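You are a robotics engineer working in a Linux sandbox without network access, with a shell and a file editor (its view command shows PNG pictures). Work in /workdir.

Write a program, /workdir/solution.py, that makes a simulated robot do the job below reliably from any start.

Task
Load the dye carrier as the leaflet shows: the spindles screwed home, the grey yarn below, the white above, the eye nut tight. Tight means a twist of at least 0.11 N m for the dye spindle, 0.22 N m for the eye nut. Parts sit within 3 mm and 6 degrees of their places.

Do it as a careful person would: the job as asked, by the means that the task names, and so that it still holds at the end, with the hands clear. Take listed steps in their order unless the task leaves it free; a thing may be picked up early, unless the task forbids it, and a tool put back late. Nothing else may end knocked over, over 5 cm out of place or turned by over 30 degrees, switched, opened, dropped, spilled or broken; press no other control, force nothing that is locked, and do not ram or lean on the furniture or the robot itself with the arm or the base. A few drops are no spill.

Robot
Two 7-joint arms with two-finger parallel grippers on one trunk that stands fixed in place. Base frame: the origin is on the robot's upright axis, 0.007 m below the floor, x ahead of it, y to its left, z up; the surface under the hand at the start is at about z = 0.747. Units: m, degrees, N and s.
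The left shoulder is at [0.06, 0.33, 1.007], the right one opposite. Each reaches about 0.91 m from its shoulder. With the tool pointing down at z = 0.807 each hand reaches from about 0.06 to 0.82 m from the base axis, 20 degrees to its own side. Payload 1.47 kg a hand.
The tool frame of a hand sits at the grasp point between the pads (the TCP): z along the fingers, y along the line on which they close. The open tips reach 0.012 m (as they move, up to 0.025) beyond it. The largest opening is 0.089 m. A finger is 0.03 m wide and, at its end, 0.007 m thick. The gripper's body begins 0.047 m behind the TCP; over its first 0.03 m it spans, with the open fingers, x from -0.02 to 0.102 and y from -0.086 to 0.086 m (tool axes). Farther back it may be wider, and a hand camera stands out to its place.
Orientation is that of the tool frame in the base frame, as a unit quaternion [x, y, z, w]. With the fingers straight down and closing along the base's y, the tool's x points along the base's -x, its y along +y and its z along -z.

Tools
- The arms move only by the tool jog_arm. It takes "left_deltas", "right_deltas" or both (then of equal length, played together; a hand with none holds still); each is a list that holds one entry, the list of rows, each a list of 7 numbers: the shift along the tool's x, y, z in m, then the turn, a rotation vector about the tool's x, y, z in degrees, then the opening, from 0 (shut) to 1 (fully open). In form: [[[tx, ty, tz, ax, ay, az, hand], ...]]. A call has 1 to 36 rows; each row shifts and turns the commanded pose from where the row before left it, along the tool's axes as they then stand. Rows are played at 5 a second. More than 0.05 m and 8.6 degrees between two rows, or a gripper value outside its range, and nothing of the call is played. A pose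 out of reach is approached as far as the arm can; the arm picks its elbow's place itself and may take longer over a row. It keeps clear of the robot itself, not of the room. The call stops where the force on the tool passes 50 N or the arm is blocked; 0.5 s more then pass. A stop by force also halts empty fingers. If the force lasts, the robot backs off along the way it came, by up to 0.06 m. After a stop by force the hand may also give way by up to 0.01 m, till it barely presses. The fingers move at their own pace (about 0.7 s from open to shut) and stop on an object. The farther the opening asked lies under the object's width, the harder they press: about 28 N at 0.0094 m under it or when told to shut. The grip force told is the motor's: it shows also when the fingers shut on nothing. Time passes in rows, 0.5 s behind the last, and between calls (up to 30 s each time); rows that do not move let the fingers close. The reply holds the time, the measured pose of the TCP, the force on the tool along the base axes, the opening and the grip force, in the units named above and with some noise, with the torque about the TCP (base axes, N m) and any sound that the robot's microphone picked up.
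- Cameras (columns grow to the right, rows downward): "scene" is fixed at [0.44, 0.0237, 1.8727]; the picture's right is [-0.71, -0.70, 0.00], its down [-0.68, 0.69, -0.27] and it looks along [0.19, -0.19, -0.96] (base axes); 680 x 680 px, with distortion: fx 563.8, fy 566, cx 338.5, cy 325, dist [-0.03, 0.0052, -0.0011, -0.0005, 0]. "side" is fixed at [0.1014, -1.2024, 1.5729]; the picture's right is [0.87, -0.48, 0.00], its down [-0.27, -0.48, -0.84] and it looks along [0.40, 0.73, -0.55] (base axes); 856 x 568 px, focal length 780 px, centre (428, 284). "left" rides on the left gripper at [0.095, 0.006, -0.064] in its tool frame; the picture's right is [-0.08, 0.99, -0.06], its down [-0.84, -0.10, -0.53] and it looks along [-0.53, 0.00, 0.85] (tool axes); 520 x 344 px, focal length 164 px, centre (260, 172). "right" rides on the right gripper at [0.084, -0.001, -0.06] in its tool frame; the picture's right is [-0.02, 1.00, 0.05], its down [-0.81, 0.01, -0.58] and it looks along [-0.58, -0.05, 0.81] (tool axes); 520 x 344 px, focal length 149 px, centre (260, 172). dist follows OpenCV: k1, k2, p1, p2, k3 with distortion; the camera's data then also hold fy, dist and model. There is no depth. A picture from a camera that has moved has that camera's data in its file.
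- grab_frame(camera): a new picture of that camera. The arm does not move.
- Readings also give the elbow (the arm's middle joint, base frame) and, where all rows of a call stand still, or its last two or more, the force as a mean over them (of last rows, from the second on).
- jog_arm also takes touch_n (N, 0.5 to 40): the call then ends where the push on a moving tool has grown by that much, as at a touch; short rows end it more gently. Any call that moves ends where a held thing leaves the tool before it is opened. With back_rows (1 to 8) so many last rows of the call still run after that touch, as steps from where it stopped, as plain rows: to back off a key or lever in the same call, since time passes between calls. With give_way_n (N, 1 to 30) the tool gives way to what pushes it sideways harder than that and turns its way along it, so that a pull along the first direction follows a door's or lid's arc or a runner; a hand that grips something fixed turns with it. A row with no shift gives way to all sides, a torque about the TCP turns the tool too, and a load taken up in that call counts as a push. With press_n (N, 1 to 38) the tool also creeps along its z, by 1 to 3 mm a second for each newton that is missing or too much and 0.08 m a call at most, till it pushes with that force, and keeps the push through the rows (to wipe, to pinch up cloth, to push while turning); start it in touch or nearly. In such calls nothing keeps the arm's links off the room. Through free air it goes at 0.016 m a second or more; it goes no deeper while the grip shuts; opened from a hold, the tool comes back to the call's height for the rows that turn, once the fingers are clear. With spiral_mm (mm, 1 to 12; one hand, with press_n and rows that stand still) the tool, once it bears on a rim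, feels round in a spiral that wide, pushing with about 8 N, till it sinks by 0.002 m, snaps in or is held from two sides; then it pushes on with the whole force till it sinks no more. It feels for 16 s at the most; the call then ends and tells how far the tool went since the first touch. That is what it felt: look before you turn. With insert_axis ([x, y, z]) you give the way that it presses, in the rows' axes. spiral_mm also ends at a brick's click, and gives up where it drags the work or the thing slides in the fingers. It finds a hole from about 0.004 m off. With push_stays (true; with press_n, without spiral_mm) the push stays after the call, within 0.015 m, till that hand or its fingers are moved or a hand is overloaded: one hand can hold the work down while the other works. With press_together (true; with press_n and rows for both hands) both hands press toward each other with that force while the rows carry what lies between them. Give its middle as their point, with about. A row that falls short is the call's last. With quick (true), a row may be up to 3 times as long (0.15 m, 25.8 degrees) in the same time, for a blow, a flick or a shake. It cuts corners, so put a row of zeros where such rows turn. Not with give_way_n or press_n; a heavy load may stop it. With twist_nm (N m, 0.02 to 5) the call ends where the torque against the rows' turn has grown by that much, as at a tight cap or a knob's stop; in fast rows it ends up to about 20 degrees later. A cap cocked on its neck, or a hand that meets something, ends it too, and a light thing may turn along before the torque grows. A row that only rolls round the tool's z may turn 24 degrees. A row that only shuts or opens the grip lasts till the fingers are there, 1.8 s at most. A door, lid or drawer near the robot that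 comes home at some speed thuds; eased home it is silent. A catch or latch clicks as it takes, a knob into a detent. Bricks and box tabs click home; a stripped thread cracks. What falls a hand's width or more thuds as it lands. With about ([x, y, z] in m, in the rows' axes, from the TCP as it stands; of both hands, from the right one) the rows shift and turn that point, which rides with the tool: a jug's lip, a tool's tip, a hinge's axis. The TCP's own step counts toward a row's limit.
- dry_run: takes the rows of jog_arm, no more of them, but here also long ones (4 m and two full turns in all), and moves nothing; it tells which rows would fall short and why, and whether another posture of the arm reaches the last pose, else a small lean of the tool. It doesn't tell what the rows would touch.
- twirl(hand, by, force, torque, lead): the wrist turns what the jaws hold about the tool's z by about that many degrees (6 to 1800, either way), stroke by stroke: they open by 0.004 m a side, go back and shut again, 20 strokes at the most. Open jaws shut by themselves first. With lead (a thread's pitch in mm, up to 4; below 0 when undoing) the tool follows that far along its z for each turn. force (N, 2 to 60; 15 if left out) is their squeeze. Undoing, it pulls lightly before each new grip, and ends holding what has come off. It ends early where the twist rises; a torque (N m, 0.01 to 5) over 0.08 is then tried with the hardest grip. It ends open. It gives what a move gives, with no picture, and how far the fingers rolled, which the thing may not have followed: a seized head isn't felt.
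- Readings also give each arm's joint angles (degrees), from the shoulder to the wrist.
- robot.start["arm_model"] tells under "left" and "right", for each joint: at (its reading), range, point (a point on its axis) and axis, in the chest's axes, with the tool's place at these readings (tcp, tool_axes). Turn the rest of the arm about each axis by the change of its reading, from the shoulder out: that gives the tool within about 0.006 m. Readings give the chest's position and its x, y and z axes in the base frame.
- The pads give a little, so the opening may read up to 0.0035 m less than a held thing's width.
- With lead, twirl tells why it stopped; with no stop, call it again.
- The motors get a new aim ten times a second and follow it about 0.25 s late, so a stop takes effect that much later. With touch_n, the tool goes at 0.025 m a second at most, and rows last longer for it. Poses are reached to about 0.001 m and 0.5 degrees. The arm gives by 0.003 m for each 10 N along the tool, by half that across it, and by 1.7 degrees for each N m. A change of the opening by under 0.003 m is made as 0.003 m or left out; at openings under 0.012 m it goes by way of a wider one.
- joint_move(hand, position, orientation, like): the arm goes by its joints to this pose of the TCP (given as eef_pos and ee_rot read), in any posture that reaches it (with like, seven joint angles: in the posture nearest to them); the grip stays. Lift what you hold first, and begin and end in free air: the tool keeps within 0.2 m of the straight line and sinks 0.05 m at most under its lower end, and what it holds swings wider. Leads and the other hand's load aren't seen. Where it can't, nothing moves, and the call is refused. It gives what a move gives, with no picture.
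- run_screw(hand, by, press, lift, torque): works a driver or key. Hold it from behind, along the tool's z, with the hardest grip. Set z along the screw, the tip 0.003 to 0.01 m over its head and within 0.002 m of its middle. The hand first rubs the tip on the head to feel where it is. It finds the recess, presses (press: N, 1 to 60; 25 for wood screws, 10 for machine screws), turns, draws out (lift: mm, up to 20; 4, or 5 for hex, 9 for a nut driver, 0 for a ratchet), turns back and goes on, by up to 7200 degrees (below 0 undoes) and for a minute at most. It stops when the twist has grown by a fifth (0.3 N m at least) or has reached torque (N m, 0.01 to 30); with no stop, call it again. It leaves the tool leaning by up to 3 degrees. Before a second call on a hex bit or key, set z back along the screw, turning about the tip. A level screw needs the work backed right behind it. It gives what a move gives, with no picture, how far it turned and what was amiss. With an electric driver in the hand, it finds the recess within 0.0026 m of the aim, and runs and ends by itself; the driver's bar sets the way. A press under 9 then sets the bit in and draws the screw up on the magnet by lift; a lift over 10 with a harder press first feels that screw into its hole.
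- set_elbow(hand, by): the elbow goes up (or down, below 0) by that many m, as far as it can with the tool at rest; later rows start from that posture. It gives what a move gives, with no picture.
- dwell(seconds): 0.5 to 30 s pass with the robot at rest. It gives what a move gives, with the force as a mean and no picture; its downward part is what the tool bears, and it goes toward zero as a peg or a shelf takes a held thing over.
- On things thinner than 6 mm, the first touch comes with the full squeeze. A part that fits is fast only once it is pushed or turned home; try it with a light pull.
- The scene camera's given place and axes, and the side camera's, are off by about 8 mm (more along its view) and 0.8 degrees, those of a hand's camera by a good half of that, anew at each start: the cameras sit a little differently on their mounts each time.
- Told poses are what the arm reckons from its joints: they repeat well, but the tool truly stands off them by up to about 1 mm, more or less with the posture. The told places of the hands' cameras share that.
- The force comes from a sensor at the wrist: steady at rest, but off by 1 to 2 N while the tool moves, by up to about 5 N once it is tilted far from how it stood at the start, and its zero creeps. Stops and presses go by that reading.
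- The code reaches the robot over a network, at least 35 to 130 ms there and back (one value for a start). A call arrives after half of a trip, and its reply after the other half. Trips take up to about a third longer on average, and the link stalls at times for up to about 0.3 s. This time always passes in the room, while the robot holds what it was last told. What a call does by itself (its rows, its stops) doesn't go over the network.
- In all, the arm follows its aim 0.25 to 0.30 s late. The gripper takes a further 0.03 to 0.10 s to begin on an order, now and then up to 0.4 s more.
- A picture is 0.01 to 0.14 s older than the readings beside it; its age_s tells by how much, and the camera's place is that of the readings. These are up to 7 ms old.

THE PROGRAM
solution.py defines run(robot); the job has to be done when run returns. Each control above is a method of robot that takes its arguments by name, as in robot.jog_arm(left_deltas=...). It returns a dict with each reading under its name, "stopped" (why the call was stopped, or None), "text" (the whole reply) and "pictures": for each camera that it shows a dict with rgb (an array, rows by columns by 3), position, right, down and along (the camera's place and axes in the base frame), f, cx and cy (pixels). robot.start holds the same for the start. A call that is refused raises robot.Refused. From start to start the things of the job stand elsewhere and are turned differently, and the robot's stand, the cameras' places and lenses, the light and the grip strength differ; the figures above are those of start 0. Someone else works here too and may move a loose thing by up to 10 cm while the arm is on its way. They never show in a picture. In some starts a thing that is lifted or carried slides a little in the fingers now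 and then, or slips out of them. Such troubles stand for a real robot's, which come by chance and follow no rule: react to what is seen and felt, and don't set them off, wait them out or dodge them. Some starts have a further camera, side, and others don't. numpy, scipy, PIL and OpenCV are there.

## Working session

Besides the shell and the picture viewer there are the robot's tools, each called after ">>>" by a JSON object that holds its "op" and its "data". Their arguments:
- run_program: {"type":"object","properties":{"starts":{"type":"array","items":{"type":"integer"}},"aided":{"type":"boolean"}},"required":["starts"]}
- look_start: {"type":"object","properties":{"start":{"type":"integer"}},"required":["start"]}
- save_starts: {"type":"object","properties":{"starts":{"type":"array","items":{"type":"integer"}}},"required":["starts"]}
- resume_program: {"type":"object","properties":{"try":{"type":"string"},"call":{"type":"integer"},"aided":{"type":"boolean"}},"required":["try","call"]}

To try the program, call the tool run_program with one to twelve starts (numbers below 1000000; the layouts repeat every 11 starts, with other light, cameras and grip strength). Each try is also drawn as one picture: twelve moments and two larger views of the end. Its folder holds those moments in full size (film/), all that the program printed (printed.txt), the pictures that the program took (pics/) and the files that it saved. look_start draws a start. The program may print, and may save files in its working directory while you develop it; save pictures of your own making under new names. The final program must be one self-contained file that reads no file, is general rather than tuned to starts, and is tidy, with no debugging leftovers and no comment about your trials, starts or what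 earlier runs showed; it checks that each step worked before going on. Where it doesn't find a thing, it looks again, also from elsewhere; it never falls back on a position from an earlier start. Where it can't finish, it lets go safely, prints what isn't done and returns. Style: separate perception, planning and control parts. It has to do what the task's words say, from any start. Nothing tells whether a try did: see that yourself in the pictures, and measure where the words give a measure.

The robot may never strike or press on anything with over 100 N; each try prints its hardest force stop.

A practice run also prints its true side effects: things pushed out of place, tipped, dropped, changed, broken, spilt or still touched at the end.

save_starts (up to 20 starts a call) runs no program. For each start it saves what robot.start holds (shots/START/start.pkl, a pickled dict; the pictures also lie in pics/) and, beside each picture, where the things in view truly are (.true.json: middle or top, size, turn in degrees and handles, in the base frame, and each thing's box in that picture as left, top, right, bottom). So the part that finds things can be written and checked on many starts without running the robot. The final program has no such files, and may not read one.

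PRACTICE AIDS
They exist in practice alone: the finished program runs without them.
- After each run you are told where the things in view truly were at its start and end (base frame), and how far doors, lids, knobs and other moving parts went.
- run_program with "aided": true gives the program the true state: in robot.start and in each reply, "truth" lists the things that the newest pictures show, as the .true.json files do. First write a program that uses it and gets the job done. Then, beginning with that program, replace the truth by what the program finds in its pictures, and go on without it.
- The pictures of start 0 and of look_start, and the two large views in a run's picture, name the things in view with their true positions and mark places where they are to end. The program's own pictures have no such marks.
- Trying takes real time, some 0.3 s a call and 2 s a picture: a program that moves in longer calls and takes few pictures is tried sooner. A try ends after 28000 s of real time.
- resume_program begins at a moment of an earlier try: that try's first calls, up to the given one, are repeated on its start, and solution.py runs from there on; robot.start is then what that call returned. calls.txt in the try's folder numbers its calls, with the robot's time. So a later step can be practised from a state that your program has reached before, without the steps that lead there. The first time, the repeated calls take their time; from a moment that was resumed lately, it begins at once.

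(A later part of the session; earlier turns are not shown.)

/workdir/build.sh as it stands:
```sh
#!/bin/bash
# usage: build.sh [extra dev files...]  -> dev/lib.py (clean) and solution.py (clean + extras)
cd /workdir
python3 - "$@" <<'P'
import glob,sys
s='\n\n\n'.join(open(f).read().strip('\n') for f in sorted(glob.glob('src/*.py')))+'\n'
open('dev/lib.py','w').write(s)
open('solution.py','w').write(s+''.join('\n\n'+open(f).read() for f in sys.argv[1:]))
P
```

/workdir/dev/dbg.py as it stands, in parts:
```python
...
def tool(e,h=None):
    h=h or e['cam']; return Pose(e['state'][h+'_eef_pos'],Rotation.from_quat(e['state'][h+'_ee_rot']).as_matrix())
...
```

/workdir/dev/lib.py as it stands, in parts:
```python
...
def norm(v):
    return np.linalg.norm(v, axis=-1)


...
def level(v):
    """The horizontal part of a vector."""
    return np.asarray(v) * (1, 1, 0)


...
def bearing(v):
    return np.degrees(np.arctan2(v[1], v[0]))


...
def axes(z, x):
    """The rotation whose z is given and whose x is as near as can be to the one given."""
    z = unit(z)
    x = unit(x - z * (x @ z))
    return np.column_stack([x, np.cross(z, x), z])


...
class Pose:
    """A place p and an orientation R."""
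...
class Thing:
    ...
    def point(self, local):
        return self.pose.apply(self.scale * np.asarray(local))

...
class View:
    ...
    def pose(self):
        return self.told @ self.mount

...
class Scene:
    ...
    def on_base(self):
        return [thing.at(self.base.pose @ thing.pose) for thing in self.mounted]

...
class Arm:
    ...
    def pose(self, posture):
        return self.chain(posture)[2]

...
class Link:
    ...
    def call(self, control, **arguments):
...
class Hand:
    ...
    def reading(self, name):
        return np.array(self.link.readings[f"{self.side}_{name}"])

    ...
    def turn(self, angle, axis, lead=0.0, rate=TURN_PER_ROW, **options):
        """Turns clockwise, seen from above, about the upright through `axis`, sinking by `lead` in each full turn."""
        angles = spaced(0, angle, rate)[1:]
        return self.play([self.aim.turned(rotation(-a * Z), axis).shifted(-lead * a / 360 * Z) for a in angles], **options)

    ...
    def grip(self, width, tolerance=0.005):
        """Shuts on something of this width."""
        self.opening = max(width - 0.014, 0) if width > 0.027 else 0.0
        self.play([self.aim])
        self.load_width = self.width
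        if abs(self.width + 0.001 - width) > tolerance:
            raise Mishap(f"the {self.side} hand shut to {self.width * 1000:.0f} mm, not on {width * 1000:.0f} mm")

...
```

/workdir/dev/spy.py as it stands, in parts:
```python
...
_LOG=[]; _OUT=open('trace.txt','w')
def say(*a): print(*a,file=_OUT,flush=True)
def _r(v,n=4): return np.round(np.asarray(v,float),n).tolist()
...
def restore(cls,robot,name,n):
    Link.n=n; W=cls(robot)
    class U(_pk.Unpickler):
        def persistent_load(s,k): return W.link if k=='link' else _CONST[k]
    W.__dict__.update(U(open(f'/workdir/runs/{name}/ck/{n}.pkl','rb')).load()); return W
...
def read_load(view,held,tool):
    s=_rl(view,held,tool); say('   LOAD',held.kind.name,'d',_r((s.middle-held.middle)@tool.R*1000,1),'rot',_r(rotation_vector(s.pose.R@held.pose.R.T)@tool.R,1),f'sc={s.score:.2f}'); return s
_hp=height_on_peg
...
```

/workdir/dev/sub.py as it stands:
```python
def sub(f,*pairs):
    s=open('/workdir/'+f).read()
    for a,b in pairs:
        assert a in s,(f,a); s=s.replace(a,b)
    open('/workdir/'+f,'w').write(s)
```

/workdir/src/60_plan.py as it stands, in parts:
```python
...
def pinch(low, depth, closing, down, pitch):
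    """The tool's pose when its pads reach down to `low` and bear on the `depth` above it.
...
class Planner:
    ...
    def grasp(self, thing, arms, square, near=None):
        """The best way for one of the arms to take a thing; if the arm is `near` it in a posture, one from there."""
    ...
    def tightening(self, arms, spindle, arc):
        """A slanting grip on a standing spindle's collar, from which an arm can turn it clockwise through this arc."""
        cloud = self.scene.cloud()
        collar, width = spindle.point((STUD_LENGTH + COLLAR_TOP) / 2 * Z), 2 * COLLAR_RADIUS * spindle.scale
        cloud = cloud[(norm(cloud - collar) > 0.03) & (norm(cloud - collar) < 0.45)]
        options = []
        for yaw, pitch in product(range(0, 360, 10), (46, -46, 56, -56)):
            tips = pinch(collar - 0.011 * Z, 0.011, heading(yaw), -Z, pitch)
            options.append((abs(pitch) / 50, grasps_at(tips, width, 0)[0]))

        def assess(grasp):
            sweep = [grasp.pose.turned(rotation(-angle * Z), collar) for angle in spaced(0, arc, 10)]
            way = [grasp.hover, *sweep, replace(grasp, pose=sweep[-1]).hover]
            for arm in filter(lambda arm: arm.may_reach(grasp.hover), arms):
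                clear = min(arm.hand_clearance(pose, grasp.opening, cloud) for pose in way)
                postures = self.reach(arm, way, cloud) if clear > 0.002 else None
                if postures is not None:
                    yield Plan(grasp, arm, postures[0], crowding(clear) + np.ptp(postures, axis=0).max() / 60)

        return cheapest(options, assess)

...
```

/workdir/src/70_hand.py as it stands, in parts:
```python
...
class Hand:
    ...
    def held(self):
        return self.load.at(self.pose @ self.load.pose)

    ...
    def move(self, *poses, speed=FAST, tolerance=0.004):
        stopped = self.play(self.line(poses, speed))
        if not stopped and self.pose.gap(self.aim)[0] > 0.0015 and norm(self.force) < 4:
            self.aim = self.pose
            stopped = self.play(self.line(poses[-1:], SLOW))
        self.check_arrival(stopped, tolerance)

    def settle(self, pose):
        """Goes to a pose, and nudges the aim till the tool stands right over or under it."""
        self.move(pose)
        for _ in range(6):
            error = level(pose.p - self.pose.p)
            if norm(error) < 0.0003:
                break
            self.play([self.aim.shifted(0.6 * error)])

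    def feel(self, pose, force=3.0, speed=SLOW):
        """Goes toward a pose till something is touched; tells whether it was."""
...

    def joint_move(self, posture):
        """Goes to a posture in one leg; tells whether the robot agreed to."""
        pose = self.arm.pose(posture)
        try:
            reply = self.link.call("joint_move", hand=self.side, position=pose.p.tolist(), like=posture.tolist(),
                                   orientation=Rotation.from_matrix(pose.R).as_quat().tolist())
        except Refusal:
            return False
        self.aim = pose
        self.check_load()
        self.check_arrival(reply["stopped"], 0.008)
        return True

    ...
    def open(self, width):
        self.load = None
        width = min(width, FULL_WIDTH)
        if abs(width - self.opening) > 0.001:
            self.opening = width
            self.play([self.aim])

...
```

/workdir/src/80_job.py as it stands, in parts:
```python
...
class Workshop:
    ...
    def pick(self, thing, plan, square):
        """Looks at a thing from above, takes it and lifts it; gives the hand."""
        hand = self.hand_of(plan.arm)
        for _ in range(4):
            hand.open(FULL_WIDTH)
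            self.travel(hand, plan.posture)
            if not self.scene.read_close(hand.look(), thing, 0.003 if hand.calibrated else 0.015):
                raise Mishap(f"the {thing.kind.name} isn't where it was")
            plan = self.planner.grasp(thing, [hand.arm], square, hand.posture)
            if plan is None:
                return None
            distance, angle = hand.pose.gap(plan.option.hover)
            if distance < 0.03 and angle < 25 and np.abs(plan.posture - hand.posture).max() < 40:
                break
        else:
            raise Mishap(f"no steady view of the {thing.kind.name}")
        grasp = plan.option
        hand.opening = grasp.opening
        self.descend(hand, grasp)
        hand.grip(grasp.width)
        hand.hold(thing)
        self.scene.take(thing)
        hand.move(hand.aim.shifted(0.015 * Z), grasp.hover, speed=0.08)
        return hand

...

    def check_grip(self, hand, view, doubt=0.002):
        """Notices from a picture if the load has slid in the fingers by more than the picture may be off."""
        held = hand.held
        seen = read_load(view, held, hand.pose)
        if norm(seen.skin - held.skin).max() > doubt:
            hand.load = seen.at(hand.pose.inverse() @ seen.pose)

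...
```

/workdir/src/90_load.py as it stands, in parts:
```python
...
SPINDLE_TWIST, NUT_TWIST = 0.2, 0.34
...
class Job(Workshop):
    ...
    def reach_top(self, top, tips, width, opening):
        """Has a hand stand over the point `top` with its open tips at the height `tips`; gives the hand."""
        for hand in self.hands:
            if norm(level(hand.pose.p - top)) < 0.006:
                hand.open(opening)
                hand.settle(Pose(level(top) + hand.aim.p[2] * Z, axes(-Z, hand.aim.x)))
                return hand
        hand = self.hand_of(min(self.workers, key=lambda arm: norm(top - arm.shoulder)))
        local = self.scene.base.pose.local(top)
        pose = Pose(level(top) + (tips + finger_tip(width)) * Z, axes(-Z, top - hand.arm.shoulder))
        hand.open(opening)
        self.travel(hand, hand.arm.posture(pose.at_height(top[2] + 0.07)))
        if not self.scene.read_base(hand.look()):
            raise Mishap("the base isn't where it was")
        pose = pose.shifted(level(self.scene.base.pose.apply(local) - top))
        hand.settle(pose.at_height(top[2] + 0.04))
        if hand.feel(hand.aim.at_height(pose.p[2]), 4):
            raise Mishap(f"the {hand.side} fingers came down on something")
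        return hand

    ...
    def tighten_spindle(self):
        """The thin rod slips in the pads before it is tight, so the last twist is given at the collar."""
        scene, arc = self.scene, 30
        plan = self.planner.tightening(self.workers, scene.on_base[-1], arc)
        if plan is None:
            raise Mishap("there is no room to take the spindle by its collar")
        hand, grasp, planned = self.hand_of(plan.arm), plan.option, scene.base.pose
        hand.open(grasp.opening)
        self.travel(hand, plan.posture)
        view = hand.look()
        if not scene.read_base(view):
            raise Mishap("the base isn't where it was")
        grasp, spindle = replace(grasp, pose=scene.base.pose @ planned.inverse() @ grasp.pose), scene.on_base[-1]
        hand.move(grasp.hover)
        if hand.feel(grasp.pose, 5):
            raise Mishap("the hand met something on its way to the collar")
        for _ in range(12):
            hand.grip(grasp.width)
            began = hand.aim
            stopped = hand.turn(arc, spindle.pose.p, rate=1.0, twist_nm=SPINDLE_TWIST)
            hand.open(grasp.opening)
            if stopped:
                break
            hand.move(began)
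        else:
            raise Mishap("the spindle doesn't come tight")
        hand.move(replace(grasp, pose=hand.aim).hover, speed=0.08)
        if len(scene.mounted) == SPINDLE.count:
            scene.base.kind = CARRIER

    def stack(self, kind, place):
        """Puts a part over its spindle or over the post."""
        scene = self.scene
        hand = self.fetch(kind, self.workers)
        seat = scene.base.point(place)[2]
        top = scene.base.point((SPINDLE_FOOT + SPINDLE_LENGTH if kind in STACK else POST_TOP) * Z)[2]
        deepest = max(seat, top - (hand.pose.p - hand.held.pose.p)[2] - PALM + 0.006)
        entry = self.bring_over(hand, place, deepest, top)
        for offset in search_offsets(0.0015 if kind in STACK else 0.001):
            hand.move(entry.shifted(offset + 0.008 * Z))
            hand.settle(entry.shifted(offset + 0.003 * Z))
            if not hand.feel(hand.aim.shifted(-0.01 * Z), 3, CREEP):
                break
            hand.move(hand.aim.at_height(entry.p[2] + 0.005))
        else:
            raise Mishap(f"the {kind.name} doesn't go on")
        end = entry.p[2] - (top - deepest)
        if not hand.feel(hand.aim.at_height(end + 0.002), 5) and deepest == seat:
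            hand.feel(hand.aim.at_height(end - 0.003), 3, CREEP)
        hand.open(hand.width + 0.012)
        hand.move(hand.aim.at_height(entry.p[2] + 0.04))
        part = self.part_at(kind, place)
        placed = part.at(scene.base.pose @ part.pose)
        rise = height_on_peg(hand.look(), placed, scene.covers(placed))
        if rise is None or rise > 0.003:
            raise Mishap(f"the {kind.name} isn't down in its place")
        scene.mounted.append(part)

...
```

```bash
cd /workdir && ./t | tail -n +12 | grep -v "/joint_move" | awk 'NR<=60'; ./t | tail -n 5
```

```text
56 PIC 1 right start_spindle/pass_over/look
   LOAD dye spindle d [0.3, -0.0, -0.2] rot [0.0, 1.3, -0.0] sc=0.78
57 101.4 l start_spindle/pass_over/open 0.0937 0.705 1.0577 F 0.0 0.2 -0.1 T -0.03 0.0 0.0 w 0.0355 q7 0.8 
62 112.1 l start_spindle/pass_over/move 0.4204 0.0424 1.1977 F 0.1 0.1 0.1 T -0.01 0.0 0.0 w 0.0355 q7 -161.7 
63 114.7 l start_spindle/pass_over/feel 0.4204 0.0409 1.1527 F 0.2 -0.2 0.2 T 0.04 0.03 0.0 w 0.0355 q7 -161.6 
64 115.7 l start_spindle/pass_over/grip 0.4206 0.0411 1.1527 F 0.4 0.3 0.2 T 0.05 0.02 0.01 w 0.0149 q7 -161.5 
65 116.7 r start_spindle/pass_over/open 0.4136 0.0226 1.0783 F 0.9 0.0 -1.9 T 0.27 -0.1 0.12 w 0.0353 q7 36.8 
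66 117.9 r start_spindle/pass_over/move 0.3931 -0.0339 1.0781 F 1.0 0.1 -2.2 T 0.3 -0.1 0.12 w 0.0353 q7 41.6 
70 PIC 2 left start_spindle/bring_over/look
   LOAD dye spindle d [-0.9, -0.0, 0.4] rot [-0.0, 0.7, 0.0] sc=0.82
   BASE True carrier base m=[0.5106, -0.0639, 0.8336] yaw=112.8 z=[0.0, 0.0, 1.0] s=0.9401 sc=0.90 moved [0.0, -0.3, 0.0]
71 131.0 l start_spindle/start_thread/move 0.4887 -0.0102 0.912 F 0.4 0.0 0.3 T -0.02 0.05 -0.01 w 0.0149 q7 161.0 
72 132.0 l start_thread/settle/move 0.4882 -0.0102 0.9031 F 0.2 0.0 0.1 T -0.01 0.03 -0.01 w 0.0149 q7 161.0 
73 133.7 l start_spindle/start_thread/feel 0.4882 -0.0096 0.8975 F -0.2 0.5 0.3 T 0.04 0.06 0.0 w 0.0149 q7 161.0  stopped in row 6 (left hand): TOUCH
74 141.6 l start_spindle/start_thread/turn 0.4884 -0.0093 0.8961 F -2.7 1.6 5.4 T 0.05 0.07 0.01 w 0.0149 q7 -126.8 
75 143.7 l start_spindle/start_thread/is_held_fast 0.4883 -0.0092 0.8961 F -0.1 -0.6 0.1 T -0.06 0.06 -0.02 w 0.0149 q7 -126.8  stopped in row 6 (left hand): TOUCH
CHECKPOINT 75 step 2 run_spindle_down 
76 144.7 l run_spindle_down/reach_top/open 0.4891 -0.0087 0.8958 F 0.0 -0.1 0.2 T 0.0 0.01 -0.01 w 0.0271 q7 -126.9 
77 145.6 l reach_top/settle/move 0.488 -0.0094 0.896 F 0.1 -0.1 0.0 T 0.0 0.01 -0.01 w 0.0271 q7 -126.8 
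78 146.4 l run_spindle_down/reach_top/settle 0.4873 -0.0101 0.896 F 0.0 0.1 0.2 T -0.02 0.01 -0.01 w 0.0271 q7 -126.7 
79 147.2 l run_spindle_down/reach_top/settle 0.489 -0.01 0.8961 F -0.1 0.1 -0.1 T -0.02 0.0 -0.01 w 0.0271 q7 -126.7 
80 148.1 l run_spindle_down/reach_top/settle 0.4879 -0.011 0.8961 F 0.1 0.1 0.2 T -0.03 0.02 -0.01 w 0.0271 q7 -126.6 
81 148.9 l run_spindle_down/reach_top/settle 0.4875 -0.01 0.8962 F 0.0 0.1 0.0 T -0.02 0.01 -0.01 w 0.0271 q7 -126.6 
82 149.9 l run_spindle_down/reach_top/settle 0.4882 -0.0095 0.896 F -0.2 0.2 0.1 T -0.04 -0.02 -0.01 w 0.0271 q7 -126.7 
83 150.7 l run_spindle_down/reach_top/settle 0.4878 -0.0107 0.896 F 0.1 0.3 0.0 T -0.06 0.01 -0.01 w 0.0271 q7 -126.6 
84 154.7 l persist/run_spindle_down/roll 0.4877 -0.0103 0.8955 F 0.0 0.0 0.0 T -0.02 0.01 -0.01 w 0.0271 q7 153.6 
85 155.9 l persist/run_spindle_down/grip 0.4883 -0.0104 0.8954 F 1.5 0.8 0.1 T 0.01 -0.04 0.0 w 0.0149 q7 153.6 
86 160.6 l persist/run_spindle_down/roll 0.4885 -0.01 0.8939 F 1.5 3.6 0.1 T 0.01 -0.06 0.01 w 0.0149 q7 -151.9 
87 161.6 l persist/run_spindle_down/open 0.4874 -0.0112 0.8942 F 0.1 0.0 0.3 T -0.02 0.01 -0.01 w 0.0271 q7 -151.8 
88 165.0 l persist/run_spindle_down/roll 0.4877 -0.0115 0.8942 F 0.2 0.0 0.2 T -0.03 0.02 -0.02 w 0.0271 q7 151.7 
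89 166.1 l persist/run_spindle_down/grip 0.4882 -0.0111 0.8946 F 1.6 0.6 0.0 T -0.01 -0.03 0.01 w 0.0149 q7 151.7 
90 170.3 l persist/run_spindle_down/roll 0.4894 -0.0101 0.8928 F 2.5 1.1 0.1 T 0.08 -0.09 0.01 w 0.0149 q7 -151.4 
91 171.3 l persist/run_spindle_down/open 0.488 -0.0114 0.893 F -0.1 0.2 0.3 T -0.03 0.0 -0.01 w 0.0271 q7 -151.3 
92 174.7 l persist/run_spindle_down/roll 0.4883 -0.0113 0.8933 F 0.4 0.0 -0.1 T -0.02 0.06 -0.01 w 0.0271 q7 151.5 
93 175.8 l persist/run_spindle_down/grip 0.4879 -0.0103 0.8926 F 1.1 0.6 0.2 T 0.0 -0.08 0.02 w 0.0149 q7 151.5 
94 180.0 l persist/run_spindle_down/roll 0.4884 -0.0097 0.891 F 0.6 3.2 0.1 T -0.09 0.04 0.0 w 0.0149 q7 -152.1 
95 181.0 l persist/run_spindle_down/open 0.4881 -0.011 0.8913 F 0.0 0.1 0.0 T -0.02 0.0 -0.01 w 0.0271 q7 -151.8 
96 184.4 l persist/run_spindle_down/roll 0.488 -0.0106 0.8914 F 0.0 0.3 0.1 T -0.05 0.0 -0.02 w 0.0271 q7 151.4 
97 185.7 l persist/run_spindle_down/grip 0.4881 -0.0107 0.8914 F 1.1 0.3 0.1 T -0.01 -0.02 0.02 w 0.0151 q7 151.4 
98 189.1 l persist/run_spindle_down/roll 0.4889 -0.01 0.89 F 1.3 1.7 0.2 T -0.03 -0.06 0.01 w 0.0149 q7 -151.1 
99 190.2 l persist/run_spindle_down/open 0.4877 -0.011 0.8902 F 0.0 0.2 0.1 T -0.04 0.0 -0.02 w 0.0271 q7 -150.9 
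100 193.6 l persist/run_spindle_down/roll 0.4872 -0.0113 0.8901 F 0.1 0.2 0.0 T -0.05 0.01 -0.02 w 0.0271 q7 151.0 
101 194.6 l persist/run_spindle_down/grip 0.4881 -0.0106 0.8901 F 0.4 0.5 0.4 T -0.07 -0.03 0.01 w 0.0151 q7 150.8 
102 198.4 l persist/run_spindle_down/roll 0.4877 -0.0095 0.8888 F -0.8 -0.1 0.1 T -0.05 0.03 -0.13 w 0.0151 q7 -66.6  stopped in row 12 (left hand): the torque grew by the amount asked; the commanded pose is now the me
103 199.4 l persist/run_spindle_down/open 0.4883 -0.0089 0.8892 F 0.0 0.2 0.0 T -0.05 0.01 -0.01 w 0.0271 q7 -66.2 
104 202.2 l persist/run_spindle_down/roll 0.4882 -0.0089 0.8894 F -0.1 0.4 0.1 T -0.05 -0.02 -0.01 w 0.0271 q7 156.6 
105 203.5 l persist/run_spindle_down/grip 0.4878 -0.0092 0.8892 F -1.7 -0.1 0.3 T -0.1 0.07 -0.01 w 0.0151 q7 156.5 
106 204.3 l persist/run_spindle_down/roll 0.4876 -0.0089 0.8891 F -1.5 1.0 0.2 T -0.05 0.04 -0.04 w 0.0151 q7 156.2  stopped in row 2 (left hand): the torque grew by the amount asked; the commanded pose is now the mea
107 205.3 l persist/run_spindle_down/open 0.4877 -0.0089 0.8891 F 0.0 0.3 -0.1 T -0.06 0.0 -0.01 w 0.0271 q7 156.2 
108 206.6 l persist/run_spindle_down/move 0.4874 -0.009 0.9589 F -0.2 0.3 0.0 T -0.06 -0.03 -0.01 w 0.0271 q7 156.4 
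CHECKPOINT 108 step 3 tighten_spindle 
109 212.2 r persist/tighten_spindle/open 0.0929 -0.7051 1.0581 F -0.5 0.0 0.3 T 0.0 -0.06 -0.01 w 0.048 q7 1.0 
117 PIC 3 right persist/tighten_spindle/look
   BASE True carrier base m=[0.5108, -0.0639, 0.8336] yaw=113.2 z=[0.0, 0.0, 1.0] s=0.9401 sc=0.74 moved [0.2, 0.0, 0.0]
118 232.2 r persist/tighten_spindle/move 0.4448 0.0045 0.8605 F 0.4 1.4 -0.6 T -0.15 0.0 -0.17 w 0.048 q7 -54.5 
119 235.8 r persist/tighten_spindle/feel 0.481 -0.0081 0.796 F -0.1 1.4 -0.4 T -0.16 -0.03 -0.14 w 0.048 q7 -47.1 
120 237.1 r persist/tighten_spindle/grip 0.4811 -0.007 0.7964 F 0.6 3.7 -0.5 T -0.11 -0.07 -0.11 w 0.0307 q7 -47.1 
121 240.4 r persist/tighten_spindle/turn 0.4801 -0.0055 0.7965 F -0.5 2.4 -0.2 T -0.08 0.02 -0.05 w 0.03 q7 -47.3  stopped in row 8 (right hand): the torque grew by the amount asked; the commanded pose is now the me
122 241.6 r persist/tighten_spindle/open 0.4801 -0.0056 0.7965 F 0.0 0.7 -0.1 T -0.07 0.0 -0.07 w 0.0475 q7 -47.3 
123 243.3 r persist/tighten_spindle/move 0.4455 0.0118 0.8603 F 0.0 1.2 -0.7 T -0.16 -0.06 -0.13 w 0.0475 q7 -53.3 
457 804.2 l persist/stack/move 0.4871 -0.0096 0.9957 F -0.4 0.7 -0.3 T -0.09 -0.06 0.0 w 0.0617 q7 -38.5 
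458 PIC 32 left persist/stack/look
   PEG white package 0.004 err [0.6, -0.9, -0.9]
MISHAP the white package isn't down in its place
CHECKPOINT 458 mishap
```

```bash
cd /workdir && ./t | grep -E "PEG|LOAD|BASE|SEE|tighten_spindle/(grip|turn|open)|start_thread/(feel|turn|is_held)|CHECKP|REFUSED" | sed -e 's/carrier base//; s/z=\[0.0, 0.0, 1.0\]//; s/persist\///; s/the commanded.*//' | tail -n +12 | cut -c1-170
```

```text
CHECKPOINT 108 step 3 tighten_spindle 
109 212.2 r tighten_spindle/open 0.0929 -0.7051 1.0581 F -0.5 0.0 0.3 T 0.0 -0.06 -0.01 w 0.048 q7 1.0 
   BASE True  m=[0.5108, -0.0639, 0.8336] yaw=113.2  s=0.9401 sc=0.74 moved [0.2, 0.0, 0.0]
120 237.1 r tighten_spindle/grip 0.4811 -0.007 0.7964 F 0.6 3.7 -0.5 T -0.11 -0.07 -0.11 w 0.0307 q7 -47.1 
121 240.4 r tighten_spindle/turn 0.4801 -0.0055 0.7965 F -0.5 2.4 -0.2 T -0.08 0.02 -0.05 w 0.03 q7 -47.3  stopped in row 8 (right hand): the torque grew by the amount as
122 241.6 r tighten_spindle/open 0.4801 -0.0056 0.7965 F 0.0 0.7 -0.1 T -0.07 0.0 -0.07 w 0.0475 q7 -47.3 
CHECKPOINT 123 step 4 start_spindle 
   SEE True dye spindle m=[0.4458, 0.2443, 0.7614] yaw=-26.9 z=[-0.452, -0.89, -0.055] s=0.9475 sc=0.63 moved [-0.2, 0.4, -0.1] err [-111.2, -107.7, -8.6]
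   LOAD dye spindle d [-0.7, 0.0, 0.8] rot [0.0, 0.6, -0.0] sc=0.71
   LOAD dye spindle d [1.1, 0.0, 0.6] rot [0.0, -0.5, -0.0] sc=0.86
   BASE True  m=[0.5106, -0.0635, 0.8336] yaw=113.1  s=0.9401 sc=0.90 moved [-0.3, 0.4, 0.0]
151 287.4 l start_spindle/start_thread/feel 0.4752 -0.1102 0.8976 F 0.0 -2.2 0.2 T -0.07 -0.02 -0.02 w 0.0149 q7 139.3  stopped in row 4 (left hand): TOUCH
152 295.2 l start_spindle/start_thread/turn 0.475 -0.1106 0.8963 F -2.8 1.2 4.6 T -0.01 0.02 0.01 w 0.0149 q7 -141.8 
153 297.0 l start_spindle/start_thread/is_held_fast 0.4745 -0.1098 0.8962 F 0.8 -3.7 -3.2 T -0.14 -0.11 -0.01 w 0.0149 q7 -141.8 
CHECKPOINT 153 step 5 run_spindle_down 
CHECKPOINT 181 step 6 tighten_spindle 
182 367.2 r tighten_spindle/open 0.0929 -0.7054 1.0576 F -0.1 0.2 0.1 T -0.02 -0.01 -0.01 w 0.048 q7 0.8 
   BASE True  m=[0.5104, -0.0631, 0.8336] yaw=113.3  s=0.9401 sc=0.75 moved [-0.1, 0.3, 0.0]
191 385.9 r tighten_spindle/grip 0.4731 -0.1176 0.7957 F -1.7 0.6 -1.5 T 0.17 0.03 0.04 w 0.0307 q7 40.6 
192 386.9 r tighten_spindle/turn 0.4731 -0.1177 0.7957 F -1.5 0.4 -1.4 T 0.16 0.0 -0.07 w 0.0307 q7 40.6  stopped in row 2 (right hand): the torque grew by the amount ask
193 387.9 r tighten_spindle/open 0.474 -0.1177 0.7962 F 0.0 0.2 -1.1 T 0.11 -0.02 -0.02 w 0.048 q7 40.7 
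CHECKPOINT 194 step 7 start_spindle 
   SEE True dye spindle m=[0.5638, 0.1168, 0.7613] yaw=89.3 z=[0.998, -0.012, -0.057] s=0.9475 sc=0.69 moved [-0.5, -0.4, 0.1] err [-1.2, -1.2, 1.3]
REFUSED joint_move was refused: it found no way there; nothing moved [45.0, -9.0, -2.0, 139.0, 141.0, 47.0, 29.0] [0.414, -0.103, 1.078]
   LOAD dye spindle d [-0.6, 0.0, 0.6] rot [0.0, 1.9, 0.0] sc=0.86
   LOAD dye spindle d [0.1, -0.0, 0.1] rot [0.0, 0.0, -0.0] sc=0.86
   BASE True  m=[0.5098, -0.0631, 0.8336] yaw=112.7  s=0.9401 sc=0.82 moved [-0.6, 0.0, 0.0]
232 453.5 r start_spindle/start_thread/feel 0.5683 -0.0704 0.8975 F 0.1 -0.1 -2.1 T 0.08 -0.06 -0.03 w 0.0149 q7 -164.9  stopped in row 4 (right hand): TOUCH
233 461.3 r start_spindle/start_thread/turn 0.5683 -0.0703 0.896 F -1.2 -1.8 2.8 T -0.02 -0.01 0.01 w 0.0149 q7 122.5 
234 463.1 r start_spindle/start_thread/is_held_fast 0.5682 -0.0704 0.8961 F 0.2 -0.6 -0.3 T 0.03 -0.08 -0.04 w 0.0149 q7 122.6  stopped in row 6 (right hand): TOUCH
CHECKPOINT 234 step 8 run_spindle_down 
CHECKPOINT 267 step 9 tighten_spindle 
268 532.0 l tighten_spindle/open 0.0927 0.7052 1.0578 F -0.1 0.5 -0.2 T -0.09 -0.01 -0.01 w 0.048 q7 0.7 
   BASE True  m=[0.5099, -0.0641, 0.8336] yaw=112.6  s=0.9401 sc=0.63 moved [0.1, -1.0, 0.0]
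276 549.5 l tighten_spindle/grip 0.57 -0.0613 0.7953 F 1.2 0.4 -0.3 T -0.09 0.0 0.03 w 0.0307 q7 51.2 
277 554.8 l tighten_spindle/turn 0.5729 -0.0617 0.7952 F 0.4 0.6 -0.5 T -0.14 0.03 -0.13 w 0.03 q7 53.8  stopped in row 18 (left hand): the torque grew by the amount aske
278 556.6 l tighten_spindle/open 0.5729 -0.0617 0.7952 F -0.4 0.7 -0.5 T -0.11 -0.01 0.07 w 0.0475 q7 53.7 
CHECKPOINT 279 step 10 stack grey package
   SEE True grey package m=[0.7286, 0.3083, 0.7708] yaw=-0.0  s=0.9475 sc=0.89 moved [0.6, -2.1, -0.0] err [0.6, 0.3, 0.8]
   LOAD grey package d [-2.0, 0.0, 1.4] rot [-0.0, -1.4, 0.0] sc=0.73
   BASE True  m=[0.51, -0.0643, 0.8336] yaw=113.2  s=0.9401 sc=0.92 moved [0.1, -0.2, 0.0]
   PEG grey package -0.006 err [-0.0, -2.8, -0.6]
CHECKPOINT 301 step 11 stack grey package
   SEE True grey package m=[0.7245, 0.5532, 0.7708] yaw=-0.0  s=0.9475 sc=0.88 moved [-2.2, -1.4, -0.0] err [0.5, 0.2, 0.8]
   LOAD grey package d [-1.8, 0.0, 2.1] rot [0.0, -0.5, 0.0] sc=0.70
   BASE True  m=[0.5107, -0.063, 0.8336] yaw=112.1  s=0.9401 sc=0.91 moved [0.7, 1.3, 0.0]
   PEG grey package -0.006 err [0.9, 2.0, -0.6]
CHECKPOINT 318 step 12 stack grey package
   SEE True grey package m=[0.3567, -0.3346, 0.7708] yaw=-0.0  s=0.9475 sc=0.89 moved [3.7, -2.3, -0.0] err [0.7, 0.4, 0.8]
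   LOAD grey package d [-2.1, -0.0, 0.8] rot [-0.0, -1.0, -0.0] sc=0.74
   BASE True  m=[0.5092, -0.063, 0.8336] yaw=112.0  s=0.9401 sc=0.85 moved [-1.5, 0.0, 0.0]
   PEG grey package -0.006 err [-2.1, -0.2, -0.6]
CHECKPOINT 336 step 13 stack package spacer
   SEE True package spacer m=[0.522, -0.2456, 0.7533] yaw=0.0  s=0.9475 sc=0.81 moved [3.9, 0.7, 0.0] err [1.0, 0.4, 0.3]
   LOAD package spacer d [-2.9, -0.0, 1.4] rot [-0.0, -0.4, -0.0] sc=0.70
   BASE True  m=[0.5099, -0.0638, 0.8336] yaw=113.3  s=0.9401 sc=0.88 moved [0.7, -0.8, 0.0]
   PEG package spacer -0.002 err [-0.1, -2.3, -0.8]
CHECKPOINT 357 step 14 stack package spacer
   SEE True package spacer m=[0.7215, -0.1821, 0.7533] yaw=0.0  s=0.9475 sc=0.82 moved [0.4, 0.3, 0.0] err [0.5, -0.1, 0.3]
   LOAD package spacer d [-1.0, 0.0, 1.2] rot [-0.0, 2.4, -0.0] sc=0.71
   BASE True  m=[0.5105, -0.0632, 0.8336] yaw=112.0  s=0.9401 sc=0.87 moved [0.6, 0.6, 0.0]
   PEG package spacer 0.0 err [-0.4, -0.1, -0.8]
CHECKPOINT 377 step 15 stack package spacer
   SEE True package spacer m=[0.5429, 0.5172, 0.7533] yaw=0.0  s=0.9475 sc=0.83 moved [1.1, 0.2, 0.0] err [0.9, 0.2, 0.3]
   LOAD package spacer d [-1.8, 0.0, 1.1] rot [-0.0, 3.4, 0.0] sc=0.85
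   BASE True  m=[0.5097, -0.0634, 0.8336] yaw=112.5  s=0.9401 sc=0.86 moved [-0.8, -0.3, 0.0]
   PEG package spacer 0.0 err [-0.5, -1.0, -0.8]
CHECKPOINT 405 step 16 stack white package
   SEE True white package m=[0.5575, 0.352, 0.7708] yaw=-0.0  s=0.9475 sc=0.84 moved [1.3, 0.3, 0.0] err [0.5, -0.0, 0.8]
   LOAD white package d [-1.7, 0.0, 1.9] rot [-0.0, -0.6, 0.0] sc=0.78
   BASE True  m=[0.5101, -0.0637, 0.8336] yaw=112.7  s=0.9401 sc=0.83 moved [0.4, -0.3, 0.0]
   PEG white package 0.004 err [0.6, -0.9, -0.9]
CHECKPOINT 458 mishap
```

View /workdir/runs/021_start4/film.png

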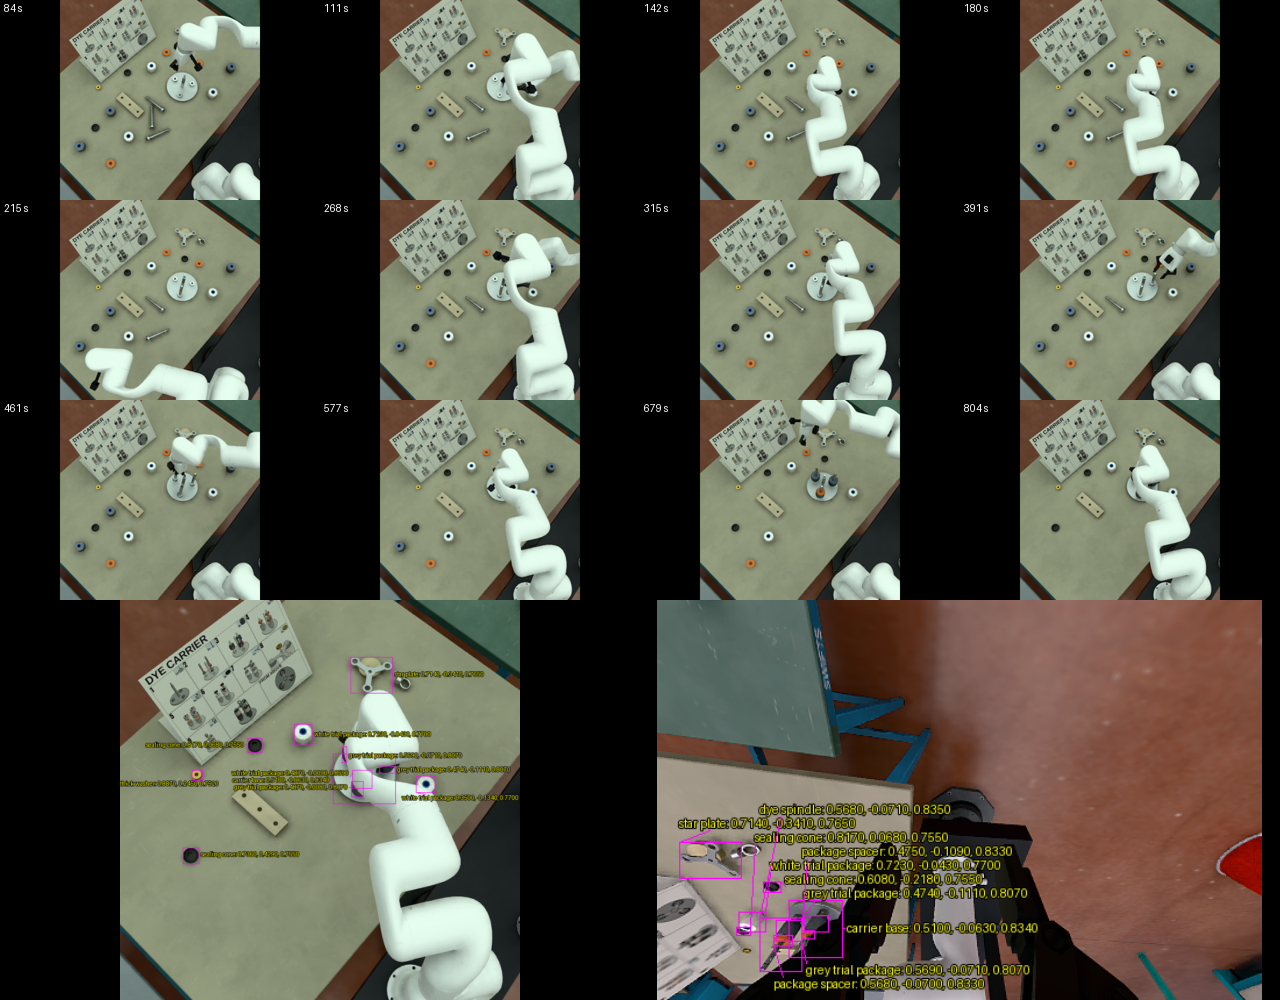

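```bash
cd /workdir && cat > /tmp/x.py <<'E'
@guarded
def run(robot):
    J=restore(Job,robot,"021_start4",267); l,r=J.hands; h=l
    h.aim=h.pose; h.opening=.048
    sp=J.scene.on_base[-1].pose.p
    def tw():
        rr=J.link.call('dwell',seconds=.5); return (h.reading('wrist_torque')+np.cross(h.pose.p-sp,h.force))[2]
    def yaw():
        rr=robot.grab_frame(camera='left'); return [(t['name'][:5],t['centre'],t.get('yaw',t.get('turn'))) for t in rr['truth'] if 'spindle' in t['name'] or 'base' in t['name']]
    t0=[tw() for _ in range(4)]; say('T0',_r(t0,3),yaw()); t0=np.mean(t0)
    h.grip(.031); say('TW grip',_r(tw()-t0,3)); y0=bearing(h.pose.y)
    for k in range(24):
        h.turn(.5 if k<12 else 2,sp,rate=.5); say('TW',k,_r(bearing(h.pose.y)-y0,2),_r(tw()-t0,3),h.width,h.force,yaw() if k%6==5 else '')
    say(robot.dwell(seconds=.5)['text'])
    say(robot.grab_frame(camera='left')['truth'][0])
E
./build.sh dev/spy.py /tmp/x.py
```

```text
(no output)
```

>>> {"op": "resume_program", "data": {"try": "021_start4", "call": 275, "aided": true}}

```text
start 4: the program ran to its end; ended at 606 s after 63 calls; force stops 0; side effects: dc base is still touched; dc spindle0 is still touched; picture: runs/022_start4/film.png
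truly, at the start (base frame, m): carrier base middle [0.511, -0.063, 0.834], turned -97.0 degrees; grey trial package middle [0.724, 0.553, 0.77], turned -179.0 degrees; white trial package middle [0.35, -0.134, 0.77], turned -162.0 degrees; package spacer middle [0.521, -0.246, 0.753], turned 72.0 degrees; sealing cone middle [0.736, 0.429, 0.755], turned 51.0 degrees; grey trial package middle [0.356, -0.335, 0.77], turned 34.0 degrees; white trial package middle [0.557, 0.352, 0.77], turned -71.0 degrees; package spacer middle [0.542, 0.517, 0.753], turned 59.0 degrees; sealing cone middle [0.608, -0.218, 0.755], turned 108.0 degrees; grey trial package middle [0.728, 0.308, 0.77], turned 70.0 degrees; white trial package middle [0.723, -0.043, 0.77], turned 58.0 degrees; package spacer middle [0.721, -0.182, 0.753], turned -165.0 degrees; sealing cone middle [0.817, 0.068, 0.755], turned 18.0 degrees; star plate middle [0.714, -0.341, 0.765], turned -91.0 degrees; thick washer middle [0.887, 0.245, 0.752], turned 103.0 degrees; dye spindle middle [0.565, 0.118, 0.76], turned -77.0 degrees
truly, at the end (base frame, m): carrier base middle [0.51, -0.064, 0.834], turned -97.0 degrees; grey trial package middle [0.724, 0.553, 0.77], turned -179.0 degrees; white trial package middle [0.35, -0.134, 0.77], turned -162.0 degrees; package spacer middle [0.521, -0.246, 0.753], turned 72.0 degrees; sealing cone middle [0.736, 0.429, 0.755], turned 51.0 degrees; grey trial package middle [0.356, -0.335, 0.77], turned 34.0 degrees; white trial package middle [0.557, 0.352, 0.77], turned -71.0 degrees; package spacer middle [0.542, 0.517, 0.753], turned 59.0 degrees; sealing cone middle [0.608, -0.218, 0.755], turned 108.0 degrees; grey trial package middle [0.728, 0.308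, 0.77], turned 70.0 degrees; white trial package middle [0.723, -0.043, 0.77], turned 58.0 degrees; package spacer middle [0.721, -0.182, 0.753], turned -165.0 degrees; sealing cone middle [0.817, 0.068, 0.755], turned 18.0 degrees; star plate middle [0.714, -0.341, 0.765], turned -91.0 degrees; thick washer middle [0.887, 0.245, 0.752], turned 103.0 degrees; dye spindle middle [0.569, -0.071, 0.835], turned -70.0 degrees
```

```bash
cd /workdir && ./t | grep -v "^[0-9]" | cut -c1-200
```

```text
T0 [0.033, 0.033, 0.044, 0.034] [('carri', [0.51, -0.064, 0.834], -97.0), ('dye s', [0.569, -0.071, 0.835], -69.0)]
TW grip 0.071
TW 0 -0.11 0.203 0.0307 [ 1.9  2.  -0.3] 
TW 1 -0.91 0.16 0.0307 [ 2.1  1.7 -0.5] 
TW 2 -1.53 0.181 0.0307 [ 2.   1.6 -0.4] 
TW 3 -1.63 0.181 0.0307 [ 2.1  1.7 -0.3] 
TW 4 -2.47 0.155 0.0307 [ 2.7  1.3 -0.4] 
TW 5 -3.06 0.138 0.0307 [ 4.2  0.1 -0.4] [('carri', [0.51, -0.064, 0.834], -97.0), ('dye s', [0.569, -0.071, 0.835], -70.0)]
TW 6 -3.34 0.138 0.0307 [ 4.1 -0.1 -0.3] 
TW 7 -4.14 0.123 0.0307 [ 3.   1.3 -0.5] 
TW 8 -4.45 0.128 0.0307 [ 4.  -0.6 -0.4] 
TW 9 -4.95 0.143 0.0307 [ 3.4 -0.5 -0.3] 
TW 10 -5.69 0.076 0.0307 [ 3.1 -0.5 -0.4] 
TW 11 -6.09 0.114 0.0307 [ 3.3 -0.8 -0.3] [('carri', [0.51, -0.064, 0.834], -97.0), ('dye s', [0.569, -0.071, 0.835], -70.0)]
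TW 12 -8.03 0.084 0.0307 [ 0.3  0.5 -0.3] 
TW 13 -10.22 0.055 0.0305 [ 1.7 -1.4 -0.5] 
TW 14 -11.88 0.043 0.0305 [ 2.  -1.3 -0.3] 
TW 15 -14.15 0.162 0.03 [-0.3  1.1 -0.2] 
TW 16 -15.38 0.377 0.03 [ 1.3  2.6 -0.4] 
TW 17 -17.44 0.385 0.03 [-1.9  1.3  0. ] [('carri', [0.51, -0.064, 0.834], -97.0), ('dye s', [0.569, -0.071, 0.835], -70.0)]
TW 18 -19.48 0.499 0.0305 [-2.5  1.3 -0.1] 
TW 19 -21.42 0.455 0.0305 [-2.7  1.8  0. ] 
TW 20 -23.32 0.385 0.0307 [-2.5  2.   0.2] 
TW 21 -25.62 0.317 0.0307 [-2.2  1.2 -0.1] 
TW 22 -27.68 0.242 0.0307 [-2.3  0.5 -0.1] 
TW 23 -29.65 0.291 0.0307 [-3.7  0.8  0.1] [('carri', [0.51, -0.064, 0.834], -97.0), ('dye s', [0.569, -0.071, 0.835], -70.0)]
time: 605.7
left_eef_pos: [0.5742, -0.0647, 0.7944]
left_ee_rot: [0.799, 0.377, -0.424, 0.199]
left_wrist_force: [-3.6, 0.7, 0.0]
left_mean force: [-3.69, 0.72, 0.12]
left_wrist_torque: [-0.12, 0.1, 0.26]
left_width: 0.0307
left_grip_force: 27.8
left_joint angles: [17.3, 65.1, 6.6, 56.9, 46.1, 84.0, 55.5]
left_elbow: [0.3329, 0.2391, 1.083]
right_eef_pos: [0.0933, -0.705, 1.0581]
right_ee_rot: [0.736, -0.677, 0.001, -0.001]
right_wrist_force: [-0.6, 0.5, 0.5]
right_mean force: [-0.48, 0.39, 0.4]
right_wrist_torque: [-0.06, -0.09, -0.03]
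right_width: 0.0271
right_grip_force: 0.0
right_joint angles: [-82.2, -20.0, -2.3, 122.0, -0.6, 77.9, 0.9]
right_elbow: [0.0511, -0.28, 1.3002]
chest position: [0.0001, 0.0001, 1.0069]
chest axes: [[1.0, 0.0, 0.0001], [0.0, 1.0, 0.0], [-0.0001, 0.0, 1.0]]
{'name': 'carrier base', 'centre': [0.51, -0.064, 0.834], 'size': [0.18, 0.18, 0.171], 'yaw': -97.0, 'tilt': 0, 'foot_top_z': [0.749, 0.919]}
```

```bash
cd /workdir && ./t | grep -ic "crack\|sound\|heard"; python3 - <<'E'
exec(open('/workdir/dev/sub.py').read())
sub('src/70_hand.py',('''    def joint_move(self, posture):''','''    def twist(self, axis):
        """The clockwise twist that the sensor reads about the upright through a point."""
        return (self.reading("wrist_torque") + np.cross(self.pose.p - axis, self.force))[2]

    def wrench(self, axis, width, torque, arc, step):
        """Grips, and turns step by step till the twist, read at rest, is this torque; tells whether it came to that."""
        idle = self.twist(axis)
        self.grip(width)
        for _ in range(int(arc / step)):
            self.turn(step, axis)
            if self.twist(axis) - idle > torque:
                self.link.call("dwell", seconds=0.5)
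                if self.twist(axis) - idle > torque:
                    return True
        return False

    def joint_move(self, posture):'''),
('''        for _ in range(6):
            error = level(pose.p - self.pose.p)
            if norm(error) < 0.0003:''','''        for _ in range(4):
            error = level(pose.p - self.pose.p)
            if norm(error) < 0.0006:'''))
sub('src/60_plan.py',("pinch(collar - 0.011 * Z, 0.011,","pinch(collar - 0.004 * Z, 0.01,"))
sub('src/80_job.py',("doubt=0.002","doubt=0.004"))
sub('src/90_load.py',('''        for _ in range(12):
            hand.grip(grasp.width)
            began = hand.aim
            stopped = hand.turn(arc, spindle.pose.p, rate=1.0, twist_nm=SPINDLE_TWIST)
            hand.open(grasp.opening)
            if stopped:
                break
            hand.move(began)
''','''        for _ in range(6):
            tight = hand.wrench(spindle.pose.p, grasp.width, SPINDLE_TWIST, arc, 2)
            hand.open(grasp.opening)
            if tight:
                break
            hand.move(grasp.pose)
'''),("hand.settle(Pose(level(top) + hand.aim.p[2] * Z, axes(-Z, hand.aim.x)))","hand.move(Pose(level(top) + hand.pose.p[2] * Z, axes(-Z, hand.aim.x)))"),
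("rise > 0.003","rise > 0.012"))
sub('dev/spy.py',('''f'sc={s.score:.2f}'); return s''','''f'sc={s.score:.2f}','TRUE',_r(min([t['centre']-held.middle for t in _LOG[-1]['truth'] or []],key=norm,default=np.zeros(3))@tool.R*1000,1)); return s'''))
E
./t 21 | sed -n '/CHECKPOINT 405/,$p' | grep -v joint_move | cut -c1-150 | tail -n 40 | grep -v settle | tail -n 12;  ./go 'MAX_MISHAPS=1; RESUME=("021_start4",405)'
```

```text
0
443 787.5 l persist/stack/feel 0.4882 -0.0096 0.9505 F -0.5 0.7 -0.6 T -0.1 -0.05 0.0 w 0.0499 q7 -38.8  stopped in row 7 (left hand): TOUCH
444 788.4 l persist/stack/move 0.4884 -0.0101 0.9604 F -0.3 0.6 -0.9 T -0.1 -0.05 0.0 w 0.0499 q7 -38.8 
445 789.2 l persist/stack/move 0.4875 -0.0095 0.9631 F -0.2 0.7 -0.7 T -0.1 -0.04 -0.01 w 0.0499 q7 -38.7 
453 797.1 l persist/stack/feel 0.4875 -0.0102 0.9487 F 0.0 1.2 -0.3 T -0.09 -0.08 0.0 w 0.0497 q7 -38.6 
454 800.1 l persist/stack/feel 0.4874 -0.01 0.8883 F -0.4 0.5 -0.6 T -0.07 -0.05 0.0 w 0.0497 q7 -38.5 
455 801.8 l persist/stack/feel 0.4877 -0.0101 0.8857 F -0.2 0.7 0.2 T -0.08 -0.03 0.0 w 0.0497 q7 -38.5  stopped in row 4 (left hand): TOUCH
456 802.8 l persist/stack/open 0.4877 -0.0101 0.8857 F 0.0 0.6 -0.2 T -0.09 -0.01 0.0 w 0.0617 q7 -38.5 
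457 804.2 l persist/stack/move 0.4871 -0.0096 0.9957 F -0.4 0.7 -0.3 T -0.09 -0.06 0.0 w 0.0617 q7 -38.5 
458 PIC 32 left persist/stack/look
   PEG white package 0.004 err [0.6, -0.9, -0.9]
MISHAP the white package isn't down in its place
CHECKPOINT 458 mishap
```

>>> {"op": "resume_program", "data": {"try": "021_start4", "call": 405, "aided": true}}

```text
start 4: the program ran to its end; ended at 1269 s after 331 calls; force stops 0; side effects: none; picture: runs/023_start4/film.png
truly, at the start (base frame, m): carrier base middle [0.511, -0.063, 0.834], turned -97.0 degrees; grey trial package middle [0.724, 0.553, 0.77], turned -179.0 degrees; white trial package middle [0.35, -0.134, 0.77], turned -162.0 degrees; package spacer middle [0.521, -0.246, 0.753], turned 72.0 degrees; sealing cone middle [0.736, 0.429, 0.755], turned 51.0 degrees; grey trial package middle [0.356, -0.335, 0.77], turned 34.0 degrees; white trial package middle [0.557, 0.352, 0.77], turned -71.0 degrees; package spacer middle [0.542, 0.517, 0.753], turned 59.0 degrees; sealing cone middle [0.608, -0.218, 0.755], turned 108.0 degrees; grey trial package middle [0.728, 0.308, 0.77], turned 70.0 degrees; white trial package middle [0.723, -0.043, 0.77], turned 58.0 degrees; package spacer middle [0.721, -0.182, 0.753], turned -165.0 degrees; sealing cone middle [0.817, 0.068, 0.755], turned 18.0 degrees; star plate middle [0.714, -0.341, 0.765], turned -91.0 degrees; thick washer middle [0.887, 0.245, 0.752], turned 103.0 degrees; dye spindle middle [0.565, 0.118, 0.76], turned -77.0 degrees
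truly, at the end (base frame, m): carrier base middle [0.51, -0.064, 0.834], turned -97.0 degrees; grey trial package middle [0.474, -0.111, 0.807], turned 66.0 degrees; white trial package middle [0.474, -0.11, 0.859], turned -139.0 degrees; package spacer middle [0.488, -0.009, 0.833], turned 155.0 degrees; sealing cone middle [0.475, -0.11, 0.887], turned -56.0 degrees; grey trial package middle [0.569, -0.072, 0.807], turned 55.0 degrees; white trial package middle [0.488, -0.01, 0.859], turned -149.0 degrees; package spacer middle [0.568, -0.071, 0.833], turned 54.0 degrees; sealing cone middle [0.487, -0.01, 0.887], turned 171.0 degrees; grey trial package middle [0.487, -0.009, 0.807], turned 155.0 degrees; white trial package middle [0.568, -0.072, 0.859], turned 60.0 degrees; package spacer middle [0.475, -0.11, 0.833], turned 95.0 degrees; sealing cone middle [0.568, -0.071, 0.887], turned 11.0 degrees; star plate middle [0.525, -0.067, 0.896], turned -97.0 degrees; thick washer middle [0.51, -0.065, 0.902], turned 86.0 degrees; dye spindle middle [0.569, -0.071, 0.835], turned -70.0 degrees
The carrier is loaded.
```

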